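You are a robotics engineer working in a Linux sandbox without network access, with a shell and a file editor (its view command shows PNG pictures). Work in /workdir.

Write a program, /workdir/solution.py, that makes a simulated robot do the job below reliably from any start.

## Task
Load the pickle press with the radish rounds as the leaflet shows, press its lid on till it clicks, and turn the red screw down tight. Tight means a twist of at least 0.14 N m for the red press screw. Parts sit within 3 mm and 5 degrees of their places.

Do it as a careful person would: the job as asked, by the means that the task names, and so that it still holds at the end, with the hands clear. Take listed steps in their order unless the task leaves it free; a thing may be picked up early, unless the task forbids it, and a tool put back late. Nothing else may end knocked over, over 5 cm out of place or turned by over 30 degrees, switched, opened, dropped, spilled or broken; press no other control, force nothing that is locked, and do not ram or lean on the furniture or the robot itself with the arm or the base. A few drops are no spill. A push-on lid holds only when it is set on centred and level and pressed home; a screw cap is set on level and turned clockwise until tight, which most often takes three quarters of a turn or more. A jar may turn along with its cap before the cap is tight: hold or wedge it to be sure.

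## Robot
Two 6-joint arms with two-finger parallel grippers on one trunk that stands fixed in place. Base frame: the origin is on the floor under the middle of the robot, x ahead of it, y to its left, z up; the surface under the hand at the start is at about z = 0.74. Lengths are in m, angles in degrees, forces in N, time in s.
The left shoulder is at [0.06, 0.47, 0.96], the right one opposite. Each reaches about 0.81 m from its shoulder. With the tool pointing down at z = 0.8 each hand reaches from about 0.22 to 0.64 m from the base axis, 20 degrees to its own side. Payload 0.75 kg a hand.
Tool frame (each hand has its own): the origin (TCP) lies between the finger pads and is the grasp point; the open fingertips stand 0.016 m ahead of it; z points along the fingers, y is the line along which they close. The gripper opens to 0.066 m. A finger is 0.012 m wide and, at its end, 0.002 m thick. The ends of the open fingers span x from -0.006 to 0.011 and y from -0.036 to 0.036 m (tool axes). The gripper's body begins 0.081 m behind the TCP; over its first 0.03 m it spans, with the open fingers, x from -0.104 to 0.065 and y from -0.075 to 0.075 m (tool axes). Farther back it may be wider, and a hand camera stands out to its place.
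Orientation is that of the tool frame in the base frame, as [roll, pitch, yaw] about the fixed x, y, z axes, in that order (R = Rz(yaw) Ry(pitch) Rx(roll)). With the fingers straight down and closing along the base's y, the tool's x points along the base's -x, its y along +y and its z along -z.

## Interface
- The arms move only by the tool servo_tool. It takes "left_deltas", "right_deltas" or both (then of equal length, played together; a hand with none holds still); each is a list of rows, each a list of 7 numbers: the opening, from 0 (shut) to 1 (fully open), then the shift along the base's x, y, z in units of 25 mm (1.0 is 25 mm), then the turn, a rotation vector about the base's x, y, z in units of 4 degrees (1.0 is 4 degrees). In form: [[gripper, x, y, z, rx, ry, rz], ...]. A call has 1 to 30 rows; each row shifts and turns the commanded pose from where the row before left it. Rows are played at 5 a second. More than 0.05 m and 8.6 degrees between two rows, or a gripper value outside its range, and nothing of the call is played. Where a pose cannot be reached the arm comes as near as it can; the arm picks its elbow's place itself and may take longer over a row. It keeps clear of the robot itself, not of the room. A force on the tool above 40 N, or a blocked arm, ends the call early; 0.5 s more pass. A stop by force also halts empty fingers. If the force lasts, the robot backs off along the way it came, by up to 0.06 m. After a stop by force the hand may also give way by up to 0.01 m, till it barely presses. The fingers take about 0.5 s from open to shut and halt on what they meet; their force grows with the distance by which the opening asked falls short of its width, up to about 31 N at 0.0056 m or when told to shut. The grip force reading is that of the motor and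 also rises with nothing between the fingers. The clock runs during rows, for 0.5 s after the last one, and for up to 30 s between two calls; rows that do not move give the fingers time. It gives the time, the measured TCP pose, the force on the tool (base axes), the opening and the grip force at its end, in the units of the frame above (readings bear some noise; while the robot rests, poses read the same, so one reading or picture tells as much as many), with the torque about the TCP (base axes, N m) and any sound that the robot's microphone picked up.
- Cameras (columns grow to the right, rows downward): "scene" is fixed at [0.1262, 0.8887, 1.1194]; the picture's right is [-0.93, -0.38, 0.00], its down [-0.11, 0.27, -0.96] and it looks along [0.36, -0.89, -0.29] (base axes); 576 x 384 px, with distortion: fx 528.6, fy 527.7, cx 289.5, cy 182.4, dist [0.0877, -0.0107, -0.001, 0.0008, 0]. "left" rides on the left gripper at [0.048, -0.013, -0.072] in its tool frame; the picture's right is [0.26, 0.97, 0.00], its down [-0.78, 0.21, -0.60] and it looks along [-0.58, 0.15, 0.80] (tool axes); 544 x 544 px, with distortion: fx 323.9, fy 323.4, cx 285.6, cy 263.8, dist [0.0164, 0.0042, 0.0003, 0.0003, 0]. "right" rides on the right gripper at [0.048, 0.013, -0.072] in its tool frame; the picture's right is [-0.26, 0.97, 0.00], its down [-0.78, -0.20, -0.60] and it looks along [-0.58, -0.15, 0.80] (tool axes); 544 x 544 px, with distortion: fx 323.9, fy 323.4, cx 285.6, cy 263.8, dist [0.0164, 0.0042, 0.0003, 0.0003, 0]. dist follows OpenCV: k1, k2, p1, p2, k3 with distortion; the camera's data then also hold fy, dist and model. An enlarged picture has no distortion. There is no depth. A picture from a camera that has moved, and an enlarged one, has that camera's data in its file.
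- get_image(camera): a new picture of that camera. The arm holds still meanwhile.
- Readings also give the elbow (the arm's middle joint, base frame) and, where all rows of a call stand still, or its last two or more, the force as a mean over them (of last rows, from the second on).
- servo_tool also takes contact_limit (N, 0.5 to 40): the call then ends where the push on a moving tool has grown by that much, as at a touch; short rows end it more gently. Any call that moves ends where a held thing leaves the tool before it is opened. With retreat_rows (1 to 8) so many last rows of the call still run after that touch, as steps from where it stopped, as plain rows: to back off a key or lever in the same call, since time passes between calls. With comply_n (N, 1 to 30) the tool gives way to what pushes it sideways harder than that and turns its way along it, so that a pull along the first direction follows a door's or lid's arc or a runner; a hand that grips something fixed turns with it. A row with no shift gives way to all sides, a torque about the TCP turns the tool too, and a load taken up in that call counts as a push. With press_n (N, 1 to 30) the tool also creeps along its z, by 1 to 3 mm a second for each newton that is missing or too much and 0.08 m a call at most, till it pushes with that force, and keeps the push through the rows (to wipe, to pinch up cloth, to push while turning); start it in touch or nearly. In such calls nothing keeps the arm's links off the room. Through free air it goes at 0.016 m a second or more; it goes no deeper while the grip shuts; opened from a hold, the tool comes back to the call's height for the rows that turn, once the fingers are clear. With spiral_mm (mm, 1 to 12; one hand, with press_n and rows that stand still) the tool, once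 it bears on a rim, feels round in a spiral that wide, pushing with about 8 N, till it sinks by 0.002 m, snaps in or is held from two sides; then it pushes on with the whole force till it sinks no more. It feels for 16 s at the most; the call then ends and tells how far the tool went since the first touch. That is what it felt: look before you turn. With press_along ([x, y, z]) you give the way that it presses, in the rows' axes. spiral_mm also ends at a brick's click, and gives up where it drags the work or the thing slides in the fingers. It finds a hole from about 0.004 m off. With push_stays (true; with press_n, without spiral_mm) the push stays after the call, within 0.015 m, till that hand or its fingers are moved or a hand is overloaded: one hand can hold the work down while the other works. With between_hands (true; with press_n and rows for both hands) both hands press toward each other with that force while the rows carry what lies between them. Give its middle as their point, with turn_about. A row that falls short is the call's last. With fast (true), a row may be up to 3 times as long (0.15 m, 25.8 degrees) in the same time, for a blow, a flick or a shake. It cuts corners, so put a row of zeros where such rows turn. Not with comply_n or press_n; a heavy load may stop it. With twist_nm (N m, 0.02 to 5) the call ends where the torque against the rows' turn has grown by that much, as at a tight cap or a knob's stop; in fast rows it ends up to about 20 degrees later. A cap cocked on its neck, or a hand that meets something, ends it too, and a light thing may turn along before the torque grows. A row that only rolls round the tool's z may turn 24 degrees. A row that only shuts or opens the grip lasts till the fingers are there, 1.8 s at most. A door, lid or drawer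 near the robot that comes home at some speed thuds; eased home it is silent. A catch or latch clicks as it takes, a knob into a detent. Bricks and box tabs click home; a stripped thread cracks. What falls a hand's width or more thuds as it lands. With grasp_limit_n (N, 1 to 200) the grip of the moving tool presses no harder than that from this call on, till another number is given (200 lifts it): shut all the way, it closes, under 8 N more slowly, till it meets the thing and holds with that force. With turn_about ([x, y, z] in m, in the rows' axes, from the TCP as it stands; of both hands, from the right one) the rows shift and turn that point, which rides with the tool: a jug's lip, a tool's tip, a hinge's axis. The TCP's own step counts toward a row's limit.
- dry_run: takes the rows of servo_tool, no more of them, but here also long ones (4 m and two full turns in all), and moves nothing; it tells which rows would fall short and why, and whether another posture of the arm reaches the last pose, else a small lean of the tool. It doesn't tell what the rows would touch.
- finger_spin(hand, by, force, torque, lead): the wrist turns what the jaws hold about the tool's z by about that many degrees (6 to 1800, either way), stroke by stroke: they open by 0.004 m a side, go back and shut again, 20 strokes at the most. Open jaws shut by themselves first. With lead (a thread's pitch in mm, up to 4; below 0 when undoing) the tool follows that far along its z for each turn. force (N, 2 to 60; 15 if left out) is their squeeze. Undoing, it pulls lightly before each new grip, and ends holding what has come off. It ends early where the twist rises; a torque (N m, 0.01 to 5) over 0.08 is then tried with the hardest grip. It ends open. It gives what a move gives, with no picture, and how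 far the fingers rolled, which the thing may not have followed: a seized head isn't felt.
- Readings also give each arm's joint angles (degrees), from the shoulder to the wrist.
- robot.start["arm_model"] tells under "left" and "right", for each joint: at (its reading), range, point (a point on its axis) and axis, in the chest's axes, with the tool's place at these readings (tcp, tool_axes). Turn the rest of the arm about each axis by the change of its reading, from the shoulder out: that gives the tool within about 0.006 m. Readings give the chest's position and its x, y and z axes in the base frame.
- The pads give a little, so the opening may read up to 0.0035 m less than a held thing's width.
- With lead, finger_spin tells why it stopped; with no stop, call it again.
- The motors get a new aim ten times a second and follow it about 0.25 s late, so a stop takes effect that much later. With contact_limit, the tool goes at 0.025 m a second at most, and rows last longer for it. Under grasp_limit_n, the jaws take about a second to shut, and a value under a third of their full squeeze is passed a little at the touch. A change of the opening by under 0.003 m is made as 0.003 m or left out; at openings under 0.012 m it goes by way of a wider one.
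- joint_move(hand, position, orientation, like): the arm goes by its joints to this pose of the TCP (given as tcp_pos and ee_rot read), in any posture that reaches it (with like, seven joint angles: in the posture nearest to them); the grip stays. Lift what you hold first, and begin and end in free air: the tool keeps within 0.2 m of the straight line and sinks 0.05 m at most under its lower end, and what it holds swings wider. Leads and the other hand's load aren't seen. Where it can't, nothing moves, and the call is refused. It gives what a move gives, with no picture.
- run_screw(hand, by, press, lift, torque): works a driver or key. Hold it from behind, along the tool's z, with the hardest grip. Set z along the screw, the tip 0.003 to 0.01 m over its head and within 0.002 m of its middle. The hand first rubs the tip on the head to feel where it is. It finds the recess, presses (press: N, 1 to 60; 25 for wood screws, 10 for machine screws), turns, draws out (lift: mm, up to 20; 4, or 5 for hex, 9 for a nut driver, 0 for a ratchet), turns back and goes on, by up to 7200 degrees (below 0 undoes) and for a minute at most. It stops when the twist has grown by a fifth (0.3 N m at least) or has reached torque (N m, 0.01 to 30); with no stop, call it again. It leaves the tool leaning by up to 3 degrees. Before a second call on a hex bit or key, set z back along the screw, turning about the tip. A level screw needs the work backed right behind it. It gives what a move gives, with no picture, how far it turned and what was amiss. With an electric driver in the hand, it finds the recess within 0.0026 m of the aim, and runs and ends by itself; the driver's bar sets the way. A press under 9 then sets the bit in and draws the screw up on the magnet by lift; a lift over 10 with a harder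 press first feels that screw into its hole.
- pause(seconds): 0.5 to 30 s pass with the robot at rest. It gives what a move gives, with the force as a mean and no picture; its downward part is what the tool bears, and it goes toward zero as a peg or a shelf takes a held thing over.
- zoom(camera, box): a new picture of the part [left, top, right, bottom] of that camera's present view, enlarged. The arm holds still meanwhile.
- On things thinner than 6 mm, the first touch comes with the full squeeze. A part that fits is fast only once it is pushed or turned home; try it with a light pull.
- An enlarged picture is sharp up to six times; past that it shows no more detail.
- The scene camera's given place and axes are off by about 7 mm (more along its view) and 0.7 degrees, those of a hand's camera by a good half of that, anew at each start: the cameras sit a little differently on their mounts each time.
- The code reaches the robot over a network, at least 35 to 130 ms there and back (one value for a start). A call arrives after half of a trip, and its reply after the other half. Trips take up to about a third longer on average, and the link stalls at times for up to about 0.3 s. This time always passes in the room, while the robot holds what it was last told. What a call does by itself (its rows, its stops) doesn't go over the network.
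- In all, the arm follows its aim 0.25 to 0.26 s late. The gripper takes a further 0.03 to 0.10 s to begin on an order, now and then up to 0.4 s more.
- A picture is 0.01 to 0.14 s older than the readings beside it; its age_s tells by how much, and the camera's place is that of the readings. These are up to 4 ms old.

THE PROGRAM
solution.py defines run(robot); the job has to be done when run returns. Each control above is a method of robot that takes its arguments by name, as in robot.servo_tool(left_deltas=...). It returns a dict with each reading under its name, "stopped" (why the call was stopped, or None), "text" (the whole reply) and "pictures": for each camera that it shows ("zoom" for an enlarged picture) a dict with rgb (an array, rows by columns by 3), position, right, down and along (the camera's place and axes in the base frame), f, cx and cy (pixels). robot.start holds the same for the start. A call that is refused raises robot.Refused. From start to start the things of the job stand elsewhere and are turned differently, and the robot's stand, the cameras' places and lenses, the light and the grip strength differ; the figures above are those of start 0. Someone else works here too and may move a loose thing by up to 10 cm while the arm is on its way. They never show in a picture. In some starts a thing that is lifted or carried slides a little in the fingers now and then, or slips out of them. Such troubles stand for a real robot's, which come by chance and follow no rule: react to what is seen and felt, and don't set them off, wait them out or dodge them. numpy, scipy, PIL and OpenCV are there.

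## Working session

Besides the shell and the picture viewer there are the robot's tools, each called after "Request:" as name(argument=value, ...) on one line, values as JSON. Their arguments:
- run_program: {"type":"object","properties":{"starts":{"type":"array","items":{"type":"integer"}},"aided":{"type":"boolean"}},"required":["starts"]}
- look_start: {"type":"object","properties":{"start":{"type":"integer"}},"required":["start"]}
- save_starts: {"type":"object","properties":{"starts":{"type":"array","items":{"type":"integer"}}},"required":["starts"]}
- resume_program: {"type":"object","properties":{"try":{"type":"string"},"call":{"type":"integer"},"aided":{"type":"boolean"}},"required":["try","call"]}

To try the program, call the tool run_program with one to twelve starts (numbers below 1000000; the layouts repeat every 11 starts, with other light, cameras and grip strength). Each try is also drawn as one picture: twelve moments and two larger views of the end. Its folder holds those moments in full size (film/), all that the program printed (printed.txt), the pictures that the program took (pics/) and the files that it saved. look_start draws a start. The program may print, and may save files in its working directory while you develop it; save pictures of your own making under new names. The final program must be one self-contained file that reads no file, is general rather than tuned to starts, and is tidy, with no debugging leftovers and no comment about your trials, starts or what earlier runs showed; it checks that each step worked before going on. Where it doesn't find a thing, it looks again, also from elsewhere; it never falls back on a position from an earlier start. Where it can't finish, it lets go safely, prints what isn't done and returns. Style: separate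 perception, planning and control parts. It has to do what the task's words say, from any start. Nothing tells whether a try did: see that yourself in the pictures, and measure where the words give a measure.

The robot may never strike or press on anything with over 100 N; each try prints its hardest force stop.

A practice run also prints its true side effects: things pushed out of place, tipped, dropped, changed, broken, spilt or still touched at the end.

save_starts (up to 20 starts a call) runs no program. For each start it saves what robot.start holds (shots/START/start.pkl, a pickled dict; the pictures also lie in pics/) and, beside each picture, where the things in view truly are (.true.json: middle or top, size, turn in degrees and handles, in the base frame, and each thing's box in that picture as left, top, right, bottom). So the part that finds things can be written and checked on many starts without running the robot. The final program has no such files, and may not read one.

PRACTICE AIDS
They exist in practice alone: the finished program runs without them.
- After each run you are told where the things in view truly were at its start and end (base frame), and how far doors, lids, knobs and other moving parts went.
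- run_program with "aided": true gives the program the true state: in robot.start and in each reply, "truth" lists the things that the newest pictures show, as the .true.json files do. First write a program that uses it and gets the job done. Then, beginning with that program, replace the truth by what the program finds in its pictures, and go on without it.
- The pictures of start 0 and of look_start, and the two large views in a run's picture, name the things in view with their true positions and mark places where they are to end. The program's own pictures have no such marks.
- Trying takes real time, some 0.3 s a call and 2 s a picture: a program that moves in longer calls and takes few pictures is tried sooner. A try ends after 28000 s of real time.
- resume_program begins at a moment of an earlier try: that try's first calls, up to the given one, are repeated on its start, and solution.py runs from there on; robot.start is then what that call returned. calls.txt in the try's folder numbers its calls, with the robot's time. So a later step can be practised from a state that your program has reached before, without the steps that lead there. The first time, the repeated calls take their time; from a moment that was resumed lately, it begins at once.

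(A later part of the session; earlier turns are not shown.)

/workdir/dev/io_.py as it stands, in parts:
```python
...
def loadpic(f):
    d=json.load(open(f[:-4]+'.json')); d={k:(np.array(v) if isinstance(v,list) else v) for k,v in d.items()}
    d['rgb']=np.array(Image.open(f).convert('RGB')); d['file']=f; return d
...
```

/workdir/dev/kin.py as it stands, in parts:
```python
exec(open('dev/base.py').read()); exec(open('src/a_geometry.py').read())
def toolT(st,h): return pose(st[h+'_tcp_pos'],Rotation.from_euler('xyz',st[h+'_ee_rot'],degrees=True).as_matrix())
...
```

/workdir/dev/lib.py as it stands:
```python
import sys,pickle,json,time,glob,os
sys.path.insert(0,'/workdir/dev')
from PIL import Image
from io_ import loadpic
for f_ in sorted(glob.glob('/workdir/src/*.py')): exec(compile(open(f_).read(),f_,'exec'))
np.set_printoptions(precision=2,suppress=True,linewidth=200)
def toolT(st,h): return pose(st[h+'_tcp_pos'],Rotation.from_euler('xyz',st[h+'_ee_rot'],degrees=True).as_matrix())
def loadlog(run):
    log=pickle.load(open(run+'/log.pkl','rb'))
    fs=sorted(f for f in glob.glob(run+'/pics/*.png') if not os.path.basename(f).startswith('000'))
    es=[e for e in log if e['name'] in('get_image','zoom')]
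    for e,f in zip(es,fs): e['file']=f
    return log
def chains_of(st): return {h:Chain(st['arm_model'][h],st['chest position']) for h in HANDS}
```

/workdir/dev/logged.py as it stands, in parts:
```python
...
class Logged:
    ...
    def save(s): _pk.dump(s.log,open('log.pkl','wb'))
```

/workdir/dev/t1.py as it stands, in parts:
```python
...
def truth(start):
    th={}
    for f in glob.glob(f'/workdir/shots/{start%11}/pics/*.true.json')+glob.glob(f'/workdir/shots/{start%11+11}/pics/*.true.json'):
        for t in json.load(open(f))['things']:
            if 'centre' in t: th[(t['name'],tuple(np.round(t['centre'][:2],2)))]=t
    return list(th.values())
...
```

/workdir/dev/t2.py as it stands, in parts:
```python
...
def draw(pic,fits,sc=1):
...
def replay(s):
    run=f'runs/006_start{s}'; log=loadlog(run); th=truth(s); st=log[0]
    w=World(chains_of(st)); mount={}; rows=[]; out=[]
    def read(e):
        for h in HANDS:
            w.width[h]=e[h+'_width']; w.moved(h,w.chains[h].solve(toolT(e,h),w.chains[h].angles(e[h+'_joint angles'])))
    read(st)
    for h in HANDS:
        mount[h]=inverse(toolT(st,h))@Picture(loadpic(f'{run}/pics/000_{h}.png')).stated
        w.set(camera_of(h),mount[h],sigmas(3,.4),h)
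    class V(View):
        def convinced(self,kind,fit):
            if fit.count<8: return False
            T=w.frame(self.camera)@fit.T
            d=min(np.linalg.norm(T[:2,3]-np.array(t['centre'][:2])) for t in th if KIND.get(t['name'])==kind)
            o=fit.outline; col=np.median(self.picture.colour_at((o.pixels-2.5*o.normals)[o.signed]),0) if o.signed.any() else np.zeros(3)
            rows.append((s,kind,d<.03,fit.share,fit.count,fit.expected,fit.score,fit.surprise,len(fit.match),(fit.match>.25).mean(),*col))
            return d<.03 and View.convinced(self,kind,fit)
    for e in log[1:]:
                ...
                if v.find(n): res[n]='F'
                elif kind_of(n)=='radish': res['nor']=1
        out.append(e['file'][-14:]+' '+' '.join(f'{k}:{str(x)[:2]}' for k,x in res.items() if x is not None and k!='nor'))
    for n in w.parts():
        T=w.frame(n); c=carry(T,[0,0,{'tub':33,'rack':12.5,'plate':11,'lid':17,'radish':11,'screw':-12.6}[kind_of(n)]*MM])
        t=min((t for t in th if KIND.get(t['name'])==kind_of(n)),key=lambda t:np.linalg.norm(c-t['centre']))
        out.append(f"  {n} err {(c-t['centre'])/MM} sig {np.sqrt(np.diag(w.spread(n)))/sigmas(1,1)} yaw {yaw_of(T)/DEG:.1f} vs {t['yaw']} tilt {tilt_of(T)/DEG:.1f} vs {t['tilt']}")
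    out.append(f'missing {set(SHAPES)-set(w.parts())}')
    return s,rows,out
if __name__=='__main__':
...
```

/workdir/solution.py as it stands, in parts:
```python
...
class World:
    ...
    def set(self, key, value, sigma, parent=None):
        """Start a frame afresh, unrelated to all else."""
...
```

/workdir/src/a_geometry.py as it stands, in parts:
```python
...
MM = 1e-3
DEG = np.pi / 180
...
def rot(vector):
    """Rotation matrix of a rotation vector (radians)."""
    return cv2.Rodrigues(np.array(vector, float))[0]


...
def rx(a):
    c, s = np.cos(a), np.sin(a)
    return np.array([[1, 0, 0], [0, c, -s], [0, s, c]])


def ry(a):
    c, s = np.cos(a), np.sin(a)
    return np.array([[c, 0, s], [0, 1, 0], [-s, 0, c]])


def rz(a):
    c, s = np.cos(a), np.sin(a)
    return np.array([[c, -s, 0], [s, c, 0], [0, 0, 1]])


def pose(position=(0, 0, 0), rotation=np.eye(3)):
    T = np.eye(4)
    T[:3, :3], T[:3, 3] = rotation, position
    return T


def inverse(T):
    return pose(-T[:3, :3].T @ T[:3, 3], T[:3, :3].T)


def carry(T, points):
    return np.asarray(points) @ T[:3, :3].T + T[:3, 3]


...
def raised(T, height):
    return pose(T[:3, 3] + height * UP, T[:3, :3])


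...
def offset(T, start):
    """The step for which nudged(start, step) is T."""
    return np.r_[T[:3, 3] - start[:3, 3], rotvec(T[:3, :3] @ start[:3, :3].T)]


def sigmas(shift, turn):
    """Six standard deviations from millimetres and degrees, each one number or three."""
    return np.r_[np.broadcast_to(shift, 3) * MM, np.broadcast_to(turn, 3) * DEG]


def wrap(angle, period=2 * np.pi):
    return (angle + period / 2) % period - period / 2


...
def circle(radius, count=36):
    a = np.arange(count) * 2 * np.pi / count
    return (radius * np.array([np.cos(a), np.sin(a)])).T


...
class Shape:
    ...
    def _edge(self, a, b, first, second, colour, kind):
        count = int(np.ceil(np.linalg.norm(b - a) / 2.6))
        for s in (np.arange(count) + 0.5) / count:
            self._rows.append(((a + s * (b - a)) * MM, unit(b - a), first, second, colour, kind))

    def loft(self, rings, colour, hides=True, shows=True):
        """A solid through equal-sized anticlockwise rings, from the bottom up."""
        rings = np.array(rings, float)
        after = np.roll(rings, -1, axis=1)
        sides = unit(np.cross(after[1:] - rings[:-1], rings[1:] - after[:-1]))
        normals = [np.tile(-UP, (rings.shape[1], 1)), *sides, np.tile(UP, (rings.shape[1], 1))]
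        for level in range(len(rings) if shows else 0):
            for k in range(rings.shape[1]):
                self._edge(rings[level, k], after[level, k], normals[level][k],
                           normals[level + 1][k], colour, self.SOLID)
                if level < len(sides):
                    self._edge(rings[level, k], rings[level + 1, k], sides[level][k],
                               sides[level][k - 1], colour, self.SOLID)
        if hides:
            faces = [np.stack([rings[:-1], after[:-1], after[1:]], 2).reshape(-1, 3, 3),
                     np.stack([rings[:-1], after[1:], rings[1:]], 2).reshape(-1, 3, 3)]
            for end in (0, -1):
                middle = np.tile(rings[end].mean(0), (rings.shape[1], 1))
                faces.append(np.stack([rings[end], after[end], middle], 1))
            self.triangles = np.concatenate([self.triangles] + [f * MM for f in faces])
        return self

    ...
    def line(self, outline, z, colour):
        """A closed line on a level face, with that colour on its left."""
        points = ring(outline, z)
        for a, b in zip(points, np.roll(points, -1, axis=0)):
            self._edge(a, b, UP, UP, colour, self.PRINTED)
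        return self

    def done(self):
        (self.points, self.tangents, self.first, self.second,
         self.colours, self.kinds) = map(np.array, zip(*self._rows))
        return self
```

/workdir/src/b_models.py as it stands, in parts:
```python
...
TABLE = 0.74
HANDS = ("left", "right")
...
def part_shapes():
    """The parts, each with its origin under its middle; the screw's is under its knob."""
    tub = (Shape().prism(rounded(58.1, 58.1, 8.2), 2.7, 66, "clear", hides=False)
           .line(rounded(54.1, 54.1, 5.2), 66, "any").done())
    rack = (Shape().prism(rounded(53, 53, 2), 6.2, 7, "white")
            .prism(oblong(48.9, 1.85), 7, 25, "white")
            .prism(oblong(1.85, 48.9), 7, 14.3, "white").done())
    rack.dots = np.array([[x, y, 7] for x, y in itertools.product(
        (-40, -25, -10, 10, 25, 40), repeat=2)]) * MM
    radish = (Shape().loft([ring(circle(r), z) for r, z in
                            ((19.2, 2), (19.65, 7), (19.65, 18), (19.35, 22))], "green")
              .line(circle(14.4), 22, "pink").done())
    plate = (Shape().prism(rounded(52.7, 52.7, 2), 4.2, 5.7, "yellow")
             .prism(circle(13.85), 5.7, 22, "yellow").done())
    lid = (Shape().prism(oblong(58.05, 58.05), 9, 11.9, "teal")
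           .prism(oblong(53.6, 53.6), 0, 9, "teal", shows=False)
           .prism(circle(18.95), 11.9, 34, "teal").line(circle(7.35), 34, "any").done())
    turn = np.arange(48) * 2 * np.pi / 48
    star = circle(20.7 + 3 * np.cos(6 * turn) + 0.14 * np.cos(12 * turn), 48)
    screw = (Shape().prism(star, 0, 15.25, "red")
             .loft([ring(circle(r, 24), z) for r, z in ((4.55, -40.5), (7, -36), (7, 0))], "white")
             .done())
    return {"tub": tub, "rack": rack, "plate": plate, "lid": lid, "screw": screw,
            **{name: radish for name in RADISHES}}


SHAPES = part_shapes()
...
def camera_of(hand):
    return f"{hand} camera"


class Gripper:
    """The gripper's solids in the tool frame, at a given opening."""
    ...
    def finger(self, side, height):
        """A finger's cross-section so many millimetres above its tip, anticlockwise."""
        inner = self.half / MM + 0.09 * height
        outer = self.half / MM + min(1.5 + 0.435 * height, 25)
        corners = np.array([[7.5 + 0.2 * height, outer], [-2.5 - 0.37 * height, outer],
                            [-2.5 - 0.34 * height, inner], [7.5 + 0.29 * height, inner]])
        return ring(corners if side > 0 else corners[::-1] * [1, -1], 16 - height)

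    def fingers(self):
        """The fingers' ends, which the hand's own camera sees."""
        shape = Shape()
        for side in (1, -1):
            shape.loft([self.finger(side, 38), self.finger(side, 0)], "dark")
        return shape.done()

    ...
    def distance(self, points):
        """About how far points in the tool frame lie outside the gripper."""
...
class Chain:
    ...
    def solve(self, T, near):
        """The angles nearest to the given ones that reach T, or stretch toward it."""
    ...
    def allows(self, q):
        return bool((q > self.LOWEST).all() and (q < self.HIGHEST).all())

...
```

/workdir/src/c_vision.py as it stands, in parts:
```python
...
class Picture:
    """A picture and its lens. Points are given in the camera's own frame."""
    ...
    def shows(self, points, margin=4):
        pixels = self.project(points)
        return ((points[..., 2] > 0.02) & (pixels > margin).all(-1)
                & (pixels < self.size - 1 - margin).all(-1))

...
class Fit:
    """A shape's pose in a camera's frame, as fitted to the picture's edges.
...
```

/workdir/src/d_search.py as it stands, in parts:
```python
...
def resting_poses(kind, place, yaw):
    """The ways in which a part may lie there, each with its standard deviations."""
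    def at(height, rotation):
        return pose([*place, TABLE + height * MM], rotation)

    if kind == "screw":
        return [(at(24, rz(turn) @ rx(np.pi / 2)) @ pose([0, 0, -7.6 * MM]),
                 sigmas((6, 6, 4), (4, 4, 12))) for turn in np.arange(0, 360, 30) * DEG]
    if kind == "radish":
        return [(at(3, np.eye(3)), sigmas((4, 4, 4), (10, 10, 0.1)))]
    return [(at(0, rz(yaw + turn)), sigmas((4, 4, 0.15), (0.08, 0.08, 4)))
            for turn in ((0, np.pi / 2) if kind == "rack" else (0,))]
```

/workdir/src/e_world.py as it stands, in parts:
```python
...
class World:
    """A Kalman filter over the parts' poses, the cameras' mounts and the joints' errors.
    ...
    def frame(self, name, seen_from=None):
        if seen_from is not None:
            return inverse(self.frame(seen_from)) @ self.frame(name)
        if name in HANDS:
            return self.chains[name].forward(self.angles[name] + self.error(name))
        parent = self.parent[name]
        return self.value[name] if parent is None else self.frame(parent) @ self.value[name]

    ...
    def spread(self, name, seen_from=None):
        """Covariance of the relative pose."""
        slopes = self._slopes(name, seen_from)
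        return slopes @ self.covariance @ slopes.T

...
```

```bash
cd /workdir && cat > tmp/a.py <<'EOF'
exec(open('/workdir/dev/t2.py').read().split("def replay")[0])
ims=[]
for s in (100,103,108,102,101,105):
    run=f'runs/006_start{s}'; log=loadlog(run); st=log[0]
    for e in log:
        if 'left_width' in e: last=e
        if e['name']=='get_image' and e['tag']=='fingers' and last[e['args']['camera']+'_width']<.04:
            h=e['args']['camera']; pic=Picture(loadpic(e['file']))
            mount=inverse(toolT(st,h))@Picture(loadpic(f'{run}/pics/000_{h}.png')).stated
            w=World(chains_of(st)); w.set(camera_of(h),mount,sigmas(3,.4),h)
            F=Fit(pic,Gripper(last[h+'_width']).fingers(),w.frame(h,camera_of(h)),w.spread(h,camera_of(h)),np.zeros((0,3,3)))
            print(s,h,last[h+'_width'],F.share,F.count,offset(inverse(F.T),mount)/sigmas(1,1))
            ims.append(draw(pic,[F])[100:500,40:504])
Image.fromarray(np.vstack([np.hstack(ims[i:i+4]) for i in (0,4,8)])).save('tmp/m.png')
EOF
python3 tmp/a.py
```

```text
100 right 0.0301 0.5575221238938053 63 [ 0.89  0.65 -7.35  0.22 -0.    0.27]
100 left 0.0301 0.6578947368421053 75 [-2.76 -1.64  4.    0.59  0.1  -0.33]
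103 right 0.0299 0.5701754385964912 65 [-6.09  1.48 -0.79  0.16  0.09  0.08]
103 left 0.0299 0.6637168141592921 75 [-5.83 -0.37 -2.49  0.03 -0.21 -0.41]
108 right 0.03 0.543859649122807 62 [ 1.76 -0.41 -1.49  0.51  0.39  0.26]
108 left 0.03 0.6666666666666666 76 [-1.56  3.57  2.01  0.26  0.2  -0.19]
102 right 0.0299 0.6140350877192983 70 [-6.63 -1.53  8.45  0.2   0.33  0.1 ]
102 left 0.0299 0.6607142857142857 74 [-1.83 -2.64 -2.23 -0.16 -0.08  0.17]
101 right 0.03 0.6666666666666666 76 [-2.87  0.87 -4.89 -0.26  0.02  0.07]
101 left 0.03 0.6548672566371682 74 [ 3.25 -0.86 -6.56 -0.25 -0.17  0.09]
105 right 0.03 0.6666666666666666 76 [ 2.59  0.49 -3.53  0.05  0.2   0.05]
105 left 0.03 0.6666666666666666 76 [-5.79 -1.43  4.54  0.05  0.45 -0.57]
```

View /workdir/tmp/m.png

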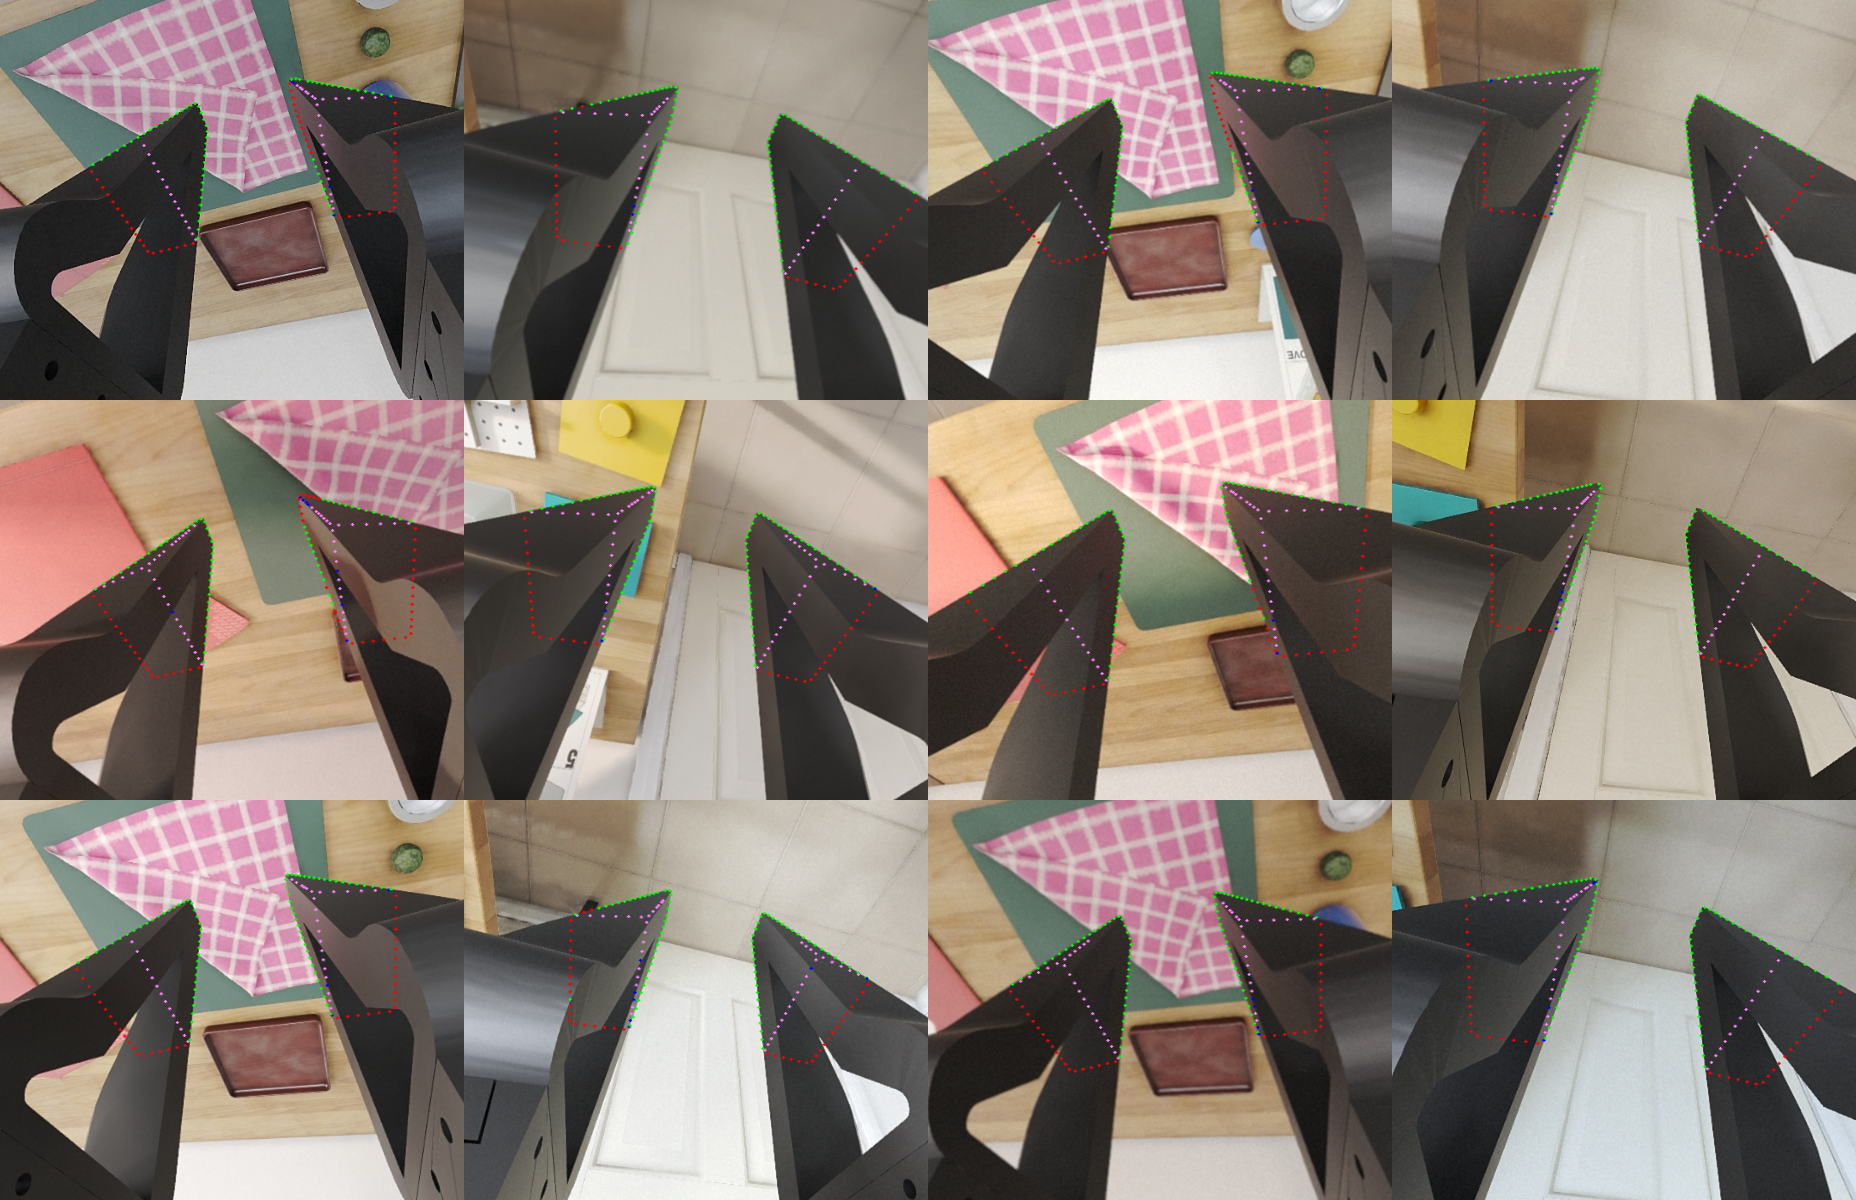

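```bash
cd /workdir && python3 - <<'EOF'
s=open('src/a_geometry.py').read()
s=s.replace('''    def loft(self, rings, colour, hides=True, shows=True):
        """A solid through equal-sized anticlockwise rings, from the bottom up."""''','''    def loft(self, rings, colour, hides=True, shows=True, foot=True):
        """A solid through equal-sized anticlockwise rings, from the bottom up.

        Without a foot, the lowest ring is only a cut and no edge.
        """''')
s=s.replace('''                self._edge(rings[level, k], after[level, k], normals[level][k],
                           normals[level + 1][k], colour, self.SOLID)
''','''                if level or foot:
                    self._edge(rings[level, k], after[level, k], normals[level][k],
                               normals[level + 1][k], colour, self.SOLID)
''')
open('src/a_geometry.py','w').write(s)
s=open('src/b_models.py').read()
s=s.replace('self.finger(side, 0)], "dark")','self.finger(side, 0)], "dark", foot=False)')
open('src/b_models.py','w').write(s)
EOF
sed -i 's/sigmas(3,.4),h)/sigmas(4.5,.35),h)/' dev/t2.py
python3 - <<'EOF'
s=open('/workdir/dev/t2.py').read()
s=s.replace("            return d<.03 and","""            if d<.03 and kind=='radish':
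                c=np.clip(o.pixels.mean(0).astype(int),36,508); crops.append(draw(self.picture,[fit],4)[4*c[1]-144:4*c[1]+144,4*c[0]-144:4*c[0]+144])
            return d<.03 and""").replace("rows=[]; out=[]","rows=[]; out=[]; crops=[]").replace("    return s,rows,out","    pickle.dump(crops,open(f'tmp/crops{s}.pkl','wb'))\n    return s,rows,out")
open('/workdir/dev/t2.py','w').write(s)
EOF
export OMP_NUM_THREADS=1 OPENBLAS_NUM_THREADS=1; python3 dev/t2.py 100 105 108 103 >/dev/null; python3 -c "
import pickle,numpy as np
from PIL import Image
c=[x for s in (100,105,108,103) for x in pickle.load(open(f'tmp/crops{s}.pkl','rb'))[:6]]
c+=[c[0]*0]*(24-len(c))
Image.fromarray(np.vstack([np.hstack(c[i:i+6]) for i in (0,6,12,18)])).save('tmp/m.png')"
```

```text
(no output)
```

View /workdir/tmp/m.png

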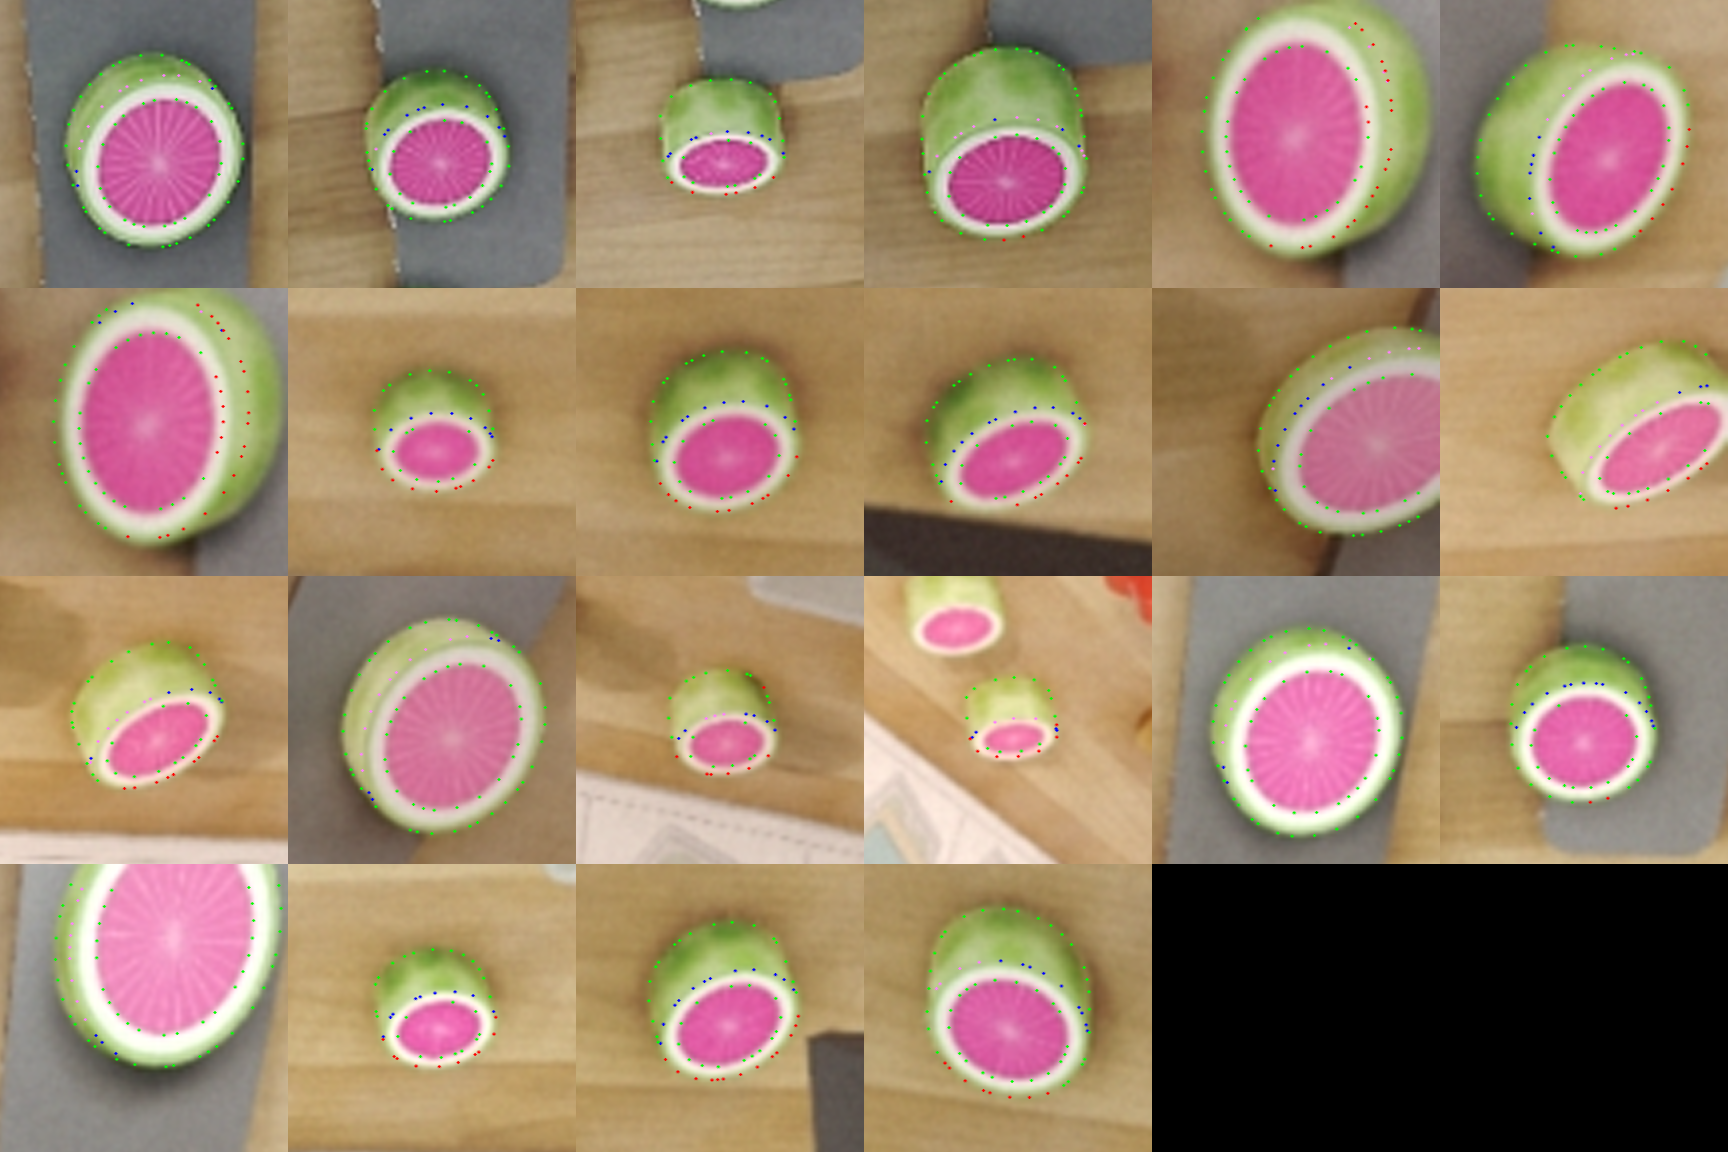

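```bash
cd /workdir && python3 - <<'EOF'
s=open('src/a_geometry.py').read()
s=s.replace('''    def loft(self, rings, colour, hides=True, shows=True, foot=True):
        """A solid through equal-sized anticlockwise rings, from the bottom up.

        Without a foot, the lowest ring is only a cut and no edge.
        """''','''    def loft(self, rings, colour, hides=True, shows=True, faint=None):
        """A solid through equal-sized anticlockwise rings, from the bottom up.

        The ring with the number faint makes no edge in a picture.
        """''').replace("if level or foot:","if level != faint:")
open('src/a_geometry.py','w').write(s)
s=open('src/b_models.py').read()
s=s.replace('foot=False','faint=0').replace('''(19.35, 22))], "green")
              .line(circle(14.4), 22, "pink").done())''','''(19.35, 22))], "green",
                           faint=3)
              .line(circle(17.8), 22, "white").line(circle(14.4), 22, "pink").done())''')
open('src/b_models.py','w').write(s)
s=open('src/d_search.py').read()
s=s.replace('''        return [(at(3, np.eye(3)), sigmas((4, 4, 4), (10, 10, 0.1)))]
''','''        tilts = [np.eye(3)] + [rot([*axis, 0]) for axis in circle(20 * DEG, 6)]
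        return [(at(25, tilt) @ pose([0, 0, -22 * MM]), sigmas((4, 4, 4), (6, 6, 0.1)))
                for tilt in tilts]
''')
open('src/d_search.py','w').write(s)
EOF
cat > tmp/a.py <<'EOF'
exec(open('/workdir/dev/t2.py').read().split("def replay")[0])
res=pickle.load(open('tmp/cal1.pkl','rb'))
for run,e,C,P in res:
    pic=Picture(loadpic(e['file']))
    for p in ((0.576,0.023,0.74),(0.58,-0.048,0.74),(0.408,-0.05,0.748)):
        T=inverse(C)@pose(p)
        if not pic.shows(T[:3,3],30): continue
        scale=pic.focal[0]/T[2,3]*MM
        if scale<2.2: continue
        F=Fit(pic,SHAPES['radish 1'],T,np.diag(sigmas(2,1))**2,np.zeros((0,3,3)))
        if F.share<.8: continue
        o=F.outline; col=o.shape.colours[o.index]; g=F.match>.25
        print(e['file'][5:],'px/mm %.1f share %.2f'%(scale,F.share),[(c,round(np.median(F.measured[g&(col==c)&o.signed])/scale,2)) for c in ('pink','white','green')])
EOF
python3 tmp/a.py
```

```text
005_start0/pics/024_zoom.png px/mm 2.2 share 0.85 [('pink', np.float64(0.05)), ('white', np.float64(-0.06)), ('green', np.float64(-0.01))]
```

```bash
cd /workdir && cat > tmp/a.py <<'EOF'
exec(open('/workdir/dev/t1.py').read().split("if __name__")[0])
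st=loadlog('runs/006_start0')[0]; ch=chains_of(st)
PAD=np.array([2.5,0,12])*MM
G=Gripper(44*MM)
tubp=SHAPES['tub'].points; tubp=tubp[tubp[:,2]>.06]; rp=SHAPES['rack'].points; rp=rp[rp[:,2]>.013]+[0,0,.003]
for L in (0,3,1,4,7,8,9):
    t=[t for t in truth(L) if t['name']=='pickle press tub'][0]; Tt=pose([*t['centre'][:2],TABLE],rz(t['yaw']*DEG))
    pts=carry(Tt,np.r_[tubp,rp]); print('layout',L,t['centre'][:2])
    for sx,sy in itertools.product((1,-1),repeat=2):
        c=Tt[:3,3]+rz(wrap(t['yaw']*DEG,np.pi/2))@[sx*.028,sy*.028,.028]; line=f'  q{sx:+}{sy:+} '
        for h in HANDS:
            for lean in (0,8,14):
                best=(-9,)
                for az in range(-150,151,10):
                    for tilt in range(-30,51,5):
                        for ln in {lean,-lean}:
                            R=rz(az*DEG)@rx(ln*DEG)@ry(np.pi-tilt*DEG); T=pose(c+[0,0,.0196*abs(np.sin(ln*DEG))]-R@PAD,R)
                            q=ch[h].solve(raised(T,.05),np.array([0,0,1,0,1,0.]))
                            if not ch[h].allows(q): continue
                            d=G.distance(carry(inverse(T),pts)).min()/MM
                            if d>best[0]: best=(d,az,tilt,ln)
                line+=f' | {h[0]}{lean}: '+(f'{best[0]:4.1f} az{best[1]:4} t{best[2]:3}' if len(best)>1 else ' '*16)
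        print(line)
EOF
OMP_NUM_THREADS=1 python3 tmp/a.py
```

```text
layout 0 [0.442, 0.082]
  q+1+1  | l0: -1.3 az-130 t 50 | l8:  1.0 az -40 t 45 | l14:  4.4 az -90 t  0 | r0: -3.5 az  40 t 35 | r8: -4.3 az  50 t 35 | r14: -4.6 az  40 t 35
  q+1-1  | l0: -2.5 az-100 t 40 | l8:  1.1 az  80 t-30 | l14:  4.4 az  80 t-30 | r0: -2.5 az  10 t 40 | r8:  1.0 az  40 t 45 | r14:  4.3 az  10 t 35
  q-1+1  | l0: -1.3 az -40 t 50 | l8:  1.1 az-100 t-30 | l14:  4.4 az-100 t-30 | r0: -2.5 az  80 t 40 | r8:  1.1 az-100 t-30 | r14:  4.4 az-100 t-30
  q-1-1  | l0: -1.3 az  40 t 50 | l8:  1.1 az 100 t-30 | l14:  4.4 az 100 t-30 | r0: -1.3 az  40 t 50 | r8:  0.5 az  90 t 15 | r14:  4.4 az   0 t  0
layout 3 [0.449, 0.043]
  q+1+1  | l0: -0.4 az-130 t 50 | l8:  1.2 az -20 t 40 | l14:  4.3 az -30 t 45 | r0: -1.7 az  50 t 30 | r8: -0.7 az  60 t 30 | r14:  0.0 az  30 t 25
  q+1-1  | l0: -1.7 az -40 t 30 | l8:  1.2 az-110 t 40 | l14:  4.3 az  90 t-30 | r0: -2.0 az  30 t 40 | r8:  1.4 az  40 t 45 | r14:  4.2 az  10 t 35
  q-1+1  | l0: -0.4 az -40 t 50 | l8:  1.4 az-140 t 45 | l14:  4.4 az  10 t-30 | r0: -2.2 az  70 t 40 | r8:  1.2 az  70 t 40 | r14:  4.3 az  60 t 45
  q-1-1  | l0: -1.7 az-130 t 30 | l8:  1.4 az -50 t 45 | l14:  4.4 az 100 t-30 | r0: -0.4 az  50 t 50 | r8:  0.4 az   0 t  0 | r14:  3.9 az -90 t -5
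layout 1 [0.446, -0.045]
  q+1+1  | l0: -2.4 az -30 t 40 | l8:  1.7 az -40 t 45 | l14:  4.4 az -40 t 45 | r0: -1.0 az  40 t 30 | r8:  1.1 az 110 t 40 | r14:  4.3 az -90 t-30
  q+1-1  | l0: -1.0 az -50 t 30 | l8:  0.1 az -40 t 30 | l14: -0.1 az 150 t-20 | r0: -0.6 az 130 t 50 | r8:  1.7 az  30 t 45 | r14:  4.8 az  30 t 45
  q-1+1  | l0: -0.6 az -50 t 50 | l8:  0.1 az  90 t -5 | l14:  3.6 az   0 t-10 | r0: -1.0 az 130 t 30 | r8:  1.7 az  50 t 45 | r14:  4.4 az-100 t-30
  q-1-1  | l0: -2.1 az -70 t 40 | l8:  1.7 az -60 t 45 | l14:  4.8 az -60 t 45 | r0: -0.6 az  40 t 50 | r8:  1.7 az -60 t 45 | r14:  4.8 az -60 t 45
layout 4 [0.453, -0.055]
  q+1+1  | l0: -2.5 az -10 t 40 | l8:  1.0 az -40 t 45 | l14:  4.3 az -10 t 35 | r0: -2.5 az 100 t 40 | r8:  1.1 az -80 t-30 | r14:  4.4 az -80 t-30
  q+1-1  | l0: -2.9 az -40 t 30 | l8: -1.5 az -30 t 30 | l14: -0.3 az 150 t-25 | r0: -1.3 az 130 t 50 | r8:  1.0 az  40 t 45 | r14:  4.3 az  10 t 35
  q-1+1  | l0: -1.3 az -40 t 50 | l8:  0.8 az -90 t  5 | l14:  4.4 az -90 t  0 | r0: -2.2 az -30 t 50 | r8:  1.1 az-100 t-30 | r14:  4.4 az-100 t-30
  q-1-1  | l0: -2.5 az -80 t 40 | l8:  1.1 az 100 t-30 | l14:  4.4 az 100 t-30 | r0: -1.3 az  40 t 50 | r8:  1.1 az 100 t-30 | r14:  4.4 az -10 t-30
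layout 7 [0.49, -0.1]
  q+1+1  | l0: -2.1 az -30 t 40 | l8:  1.7 az -40 t 45 | l14:  4.8 az -40 t 45 | r0: -1.0 az  40 t 30 | r8:  1.1 az -80 t-30 | r14:  4.4 az -90 t-30
  q+1-1  | l0:                  | l8:                  | l14:                  | r0: -1.0 az -50 t 30 | r8:  1.7 az  30 t 45 | r14:  4.4 az  30 t 45
  q-1+1  | l0: -0.6 az -50 t 50 | l8: -3.8 az -70 t 50 | l14:  1.2 az   0 t 20 | r0: -1.0 az 130 t 30 | r8:  1.7 az  50 t 45 | r14:  4.8 az  50 t 45
  q-1-1  | l0: -2.4 az -70 t 40 | l8:  1.7 az -60 t 45 | l14:  4.4 az -60 t 45 | r0: -0.6 az  40 t 50 | r8:  1.7 az 140 t 45 | r14:  4.8 az 140 t 45
layout 8 [0.461, 0.049]
  q+1+1  | l0: -2.2 az-120 t 50 | l8:  1.0 az -40 t 45 | l14:  4.3 az -10 t 35 | r0: -2.9 az  40 t 30 | r8: -1.5 az  30 t 30 | r14: -0.3 az-150 t-25
  q+1-1  | l0: -2.5 az-100 t 40 | l8:  1.1 az  80 t-30 | l14:  4.2 az  90 t-25 | r0: -2.5 az  10 t 40 | r8:  1.0 az  40 t 45 | r14:  4.3 az  10 t 35
  q-1+1  | l0: -1.3 az -40 t 50 | l8:  1.1 az-100 t-30 | l14:  4.4 az-100 t-30 | r0: -2.5 az  80 t 40 | r8:  1.1 az-100 t-30 | r14:  4.4 az-100 t-30
  q-1-1  | l0: -2.2 az  30 t 50 | l8:  1.1 az 100 t-30 | l14:  4.4 az 100 t-30 | r0: -1.3 az  40 t 50 | r8:  0.8 az  90 t  5 | r14:  4.4 az  90 t  0
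layout 9 [0.454, 0.149]
  q+1+1  | l0: -1.3 az-140 t 50 | l8:  1.0 az -40 t 45 | l14:  4.4 az -90 t  0 | r0:                  | r8:                  | r14:                 
  q+1-1  | l0: -2.5 az  10 t 40 | l8:  1.1 az  80 t-30 | l14:  4.4 az  80 t-30 | r0: -3.1 az  40 t 45 | r8:  1.0 az  40 t 45 | r14:  3.6 az  30 t 40
  q-1+1  | l0: -1.3 az -40 t 50 | l8:  1.1 az  10 t-30 | l14:  4.4 az  10 t-30 | r0: -7.3 az  50 t 50 | r8: -3.0 az  60 t 50 | r14: -0.0 az  60 t 50
  q-1-1  | l0: -1.3 az  40 t 50 | l8:  1.1 az 100 t-30 | l14:  4.4 az 100 t-30 | r0: -1.3 az  40 t 50 | r8: -3.7 az  60 t 50 | r14: -3.0 az 110 t 35
```

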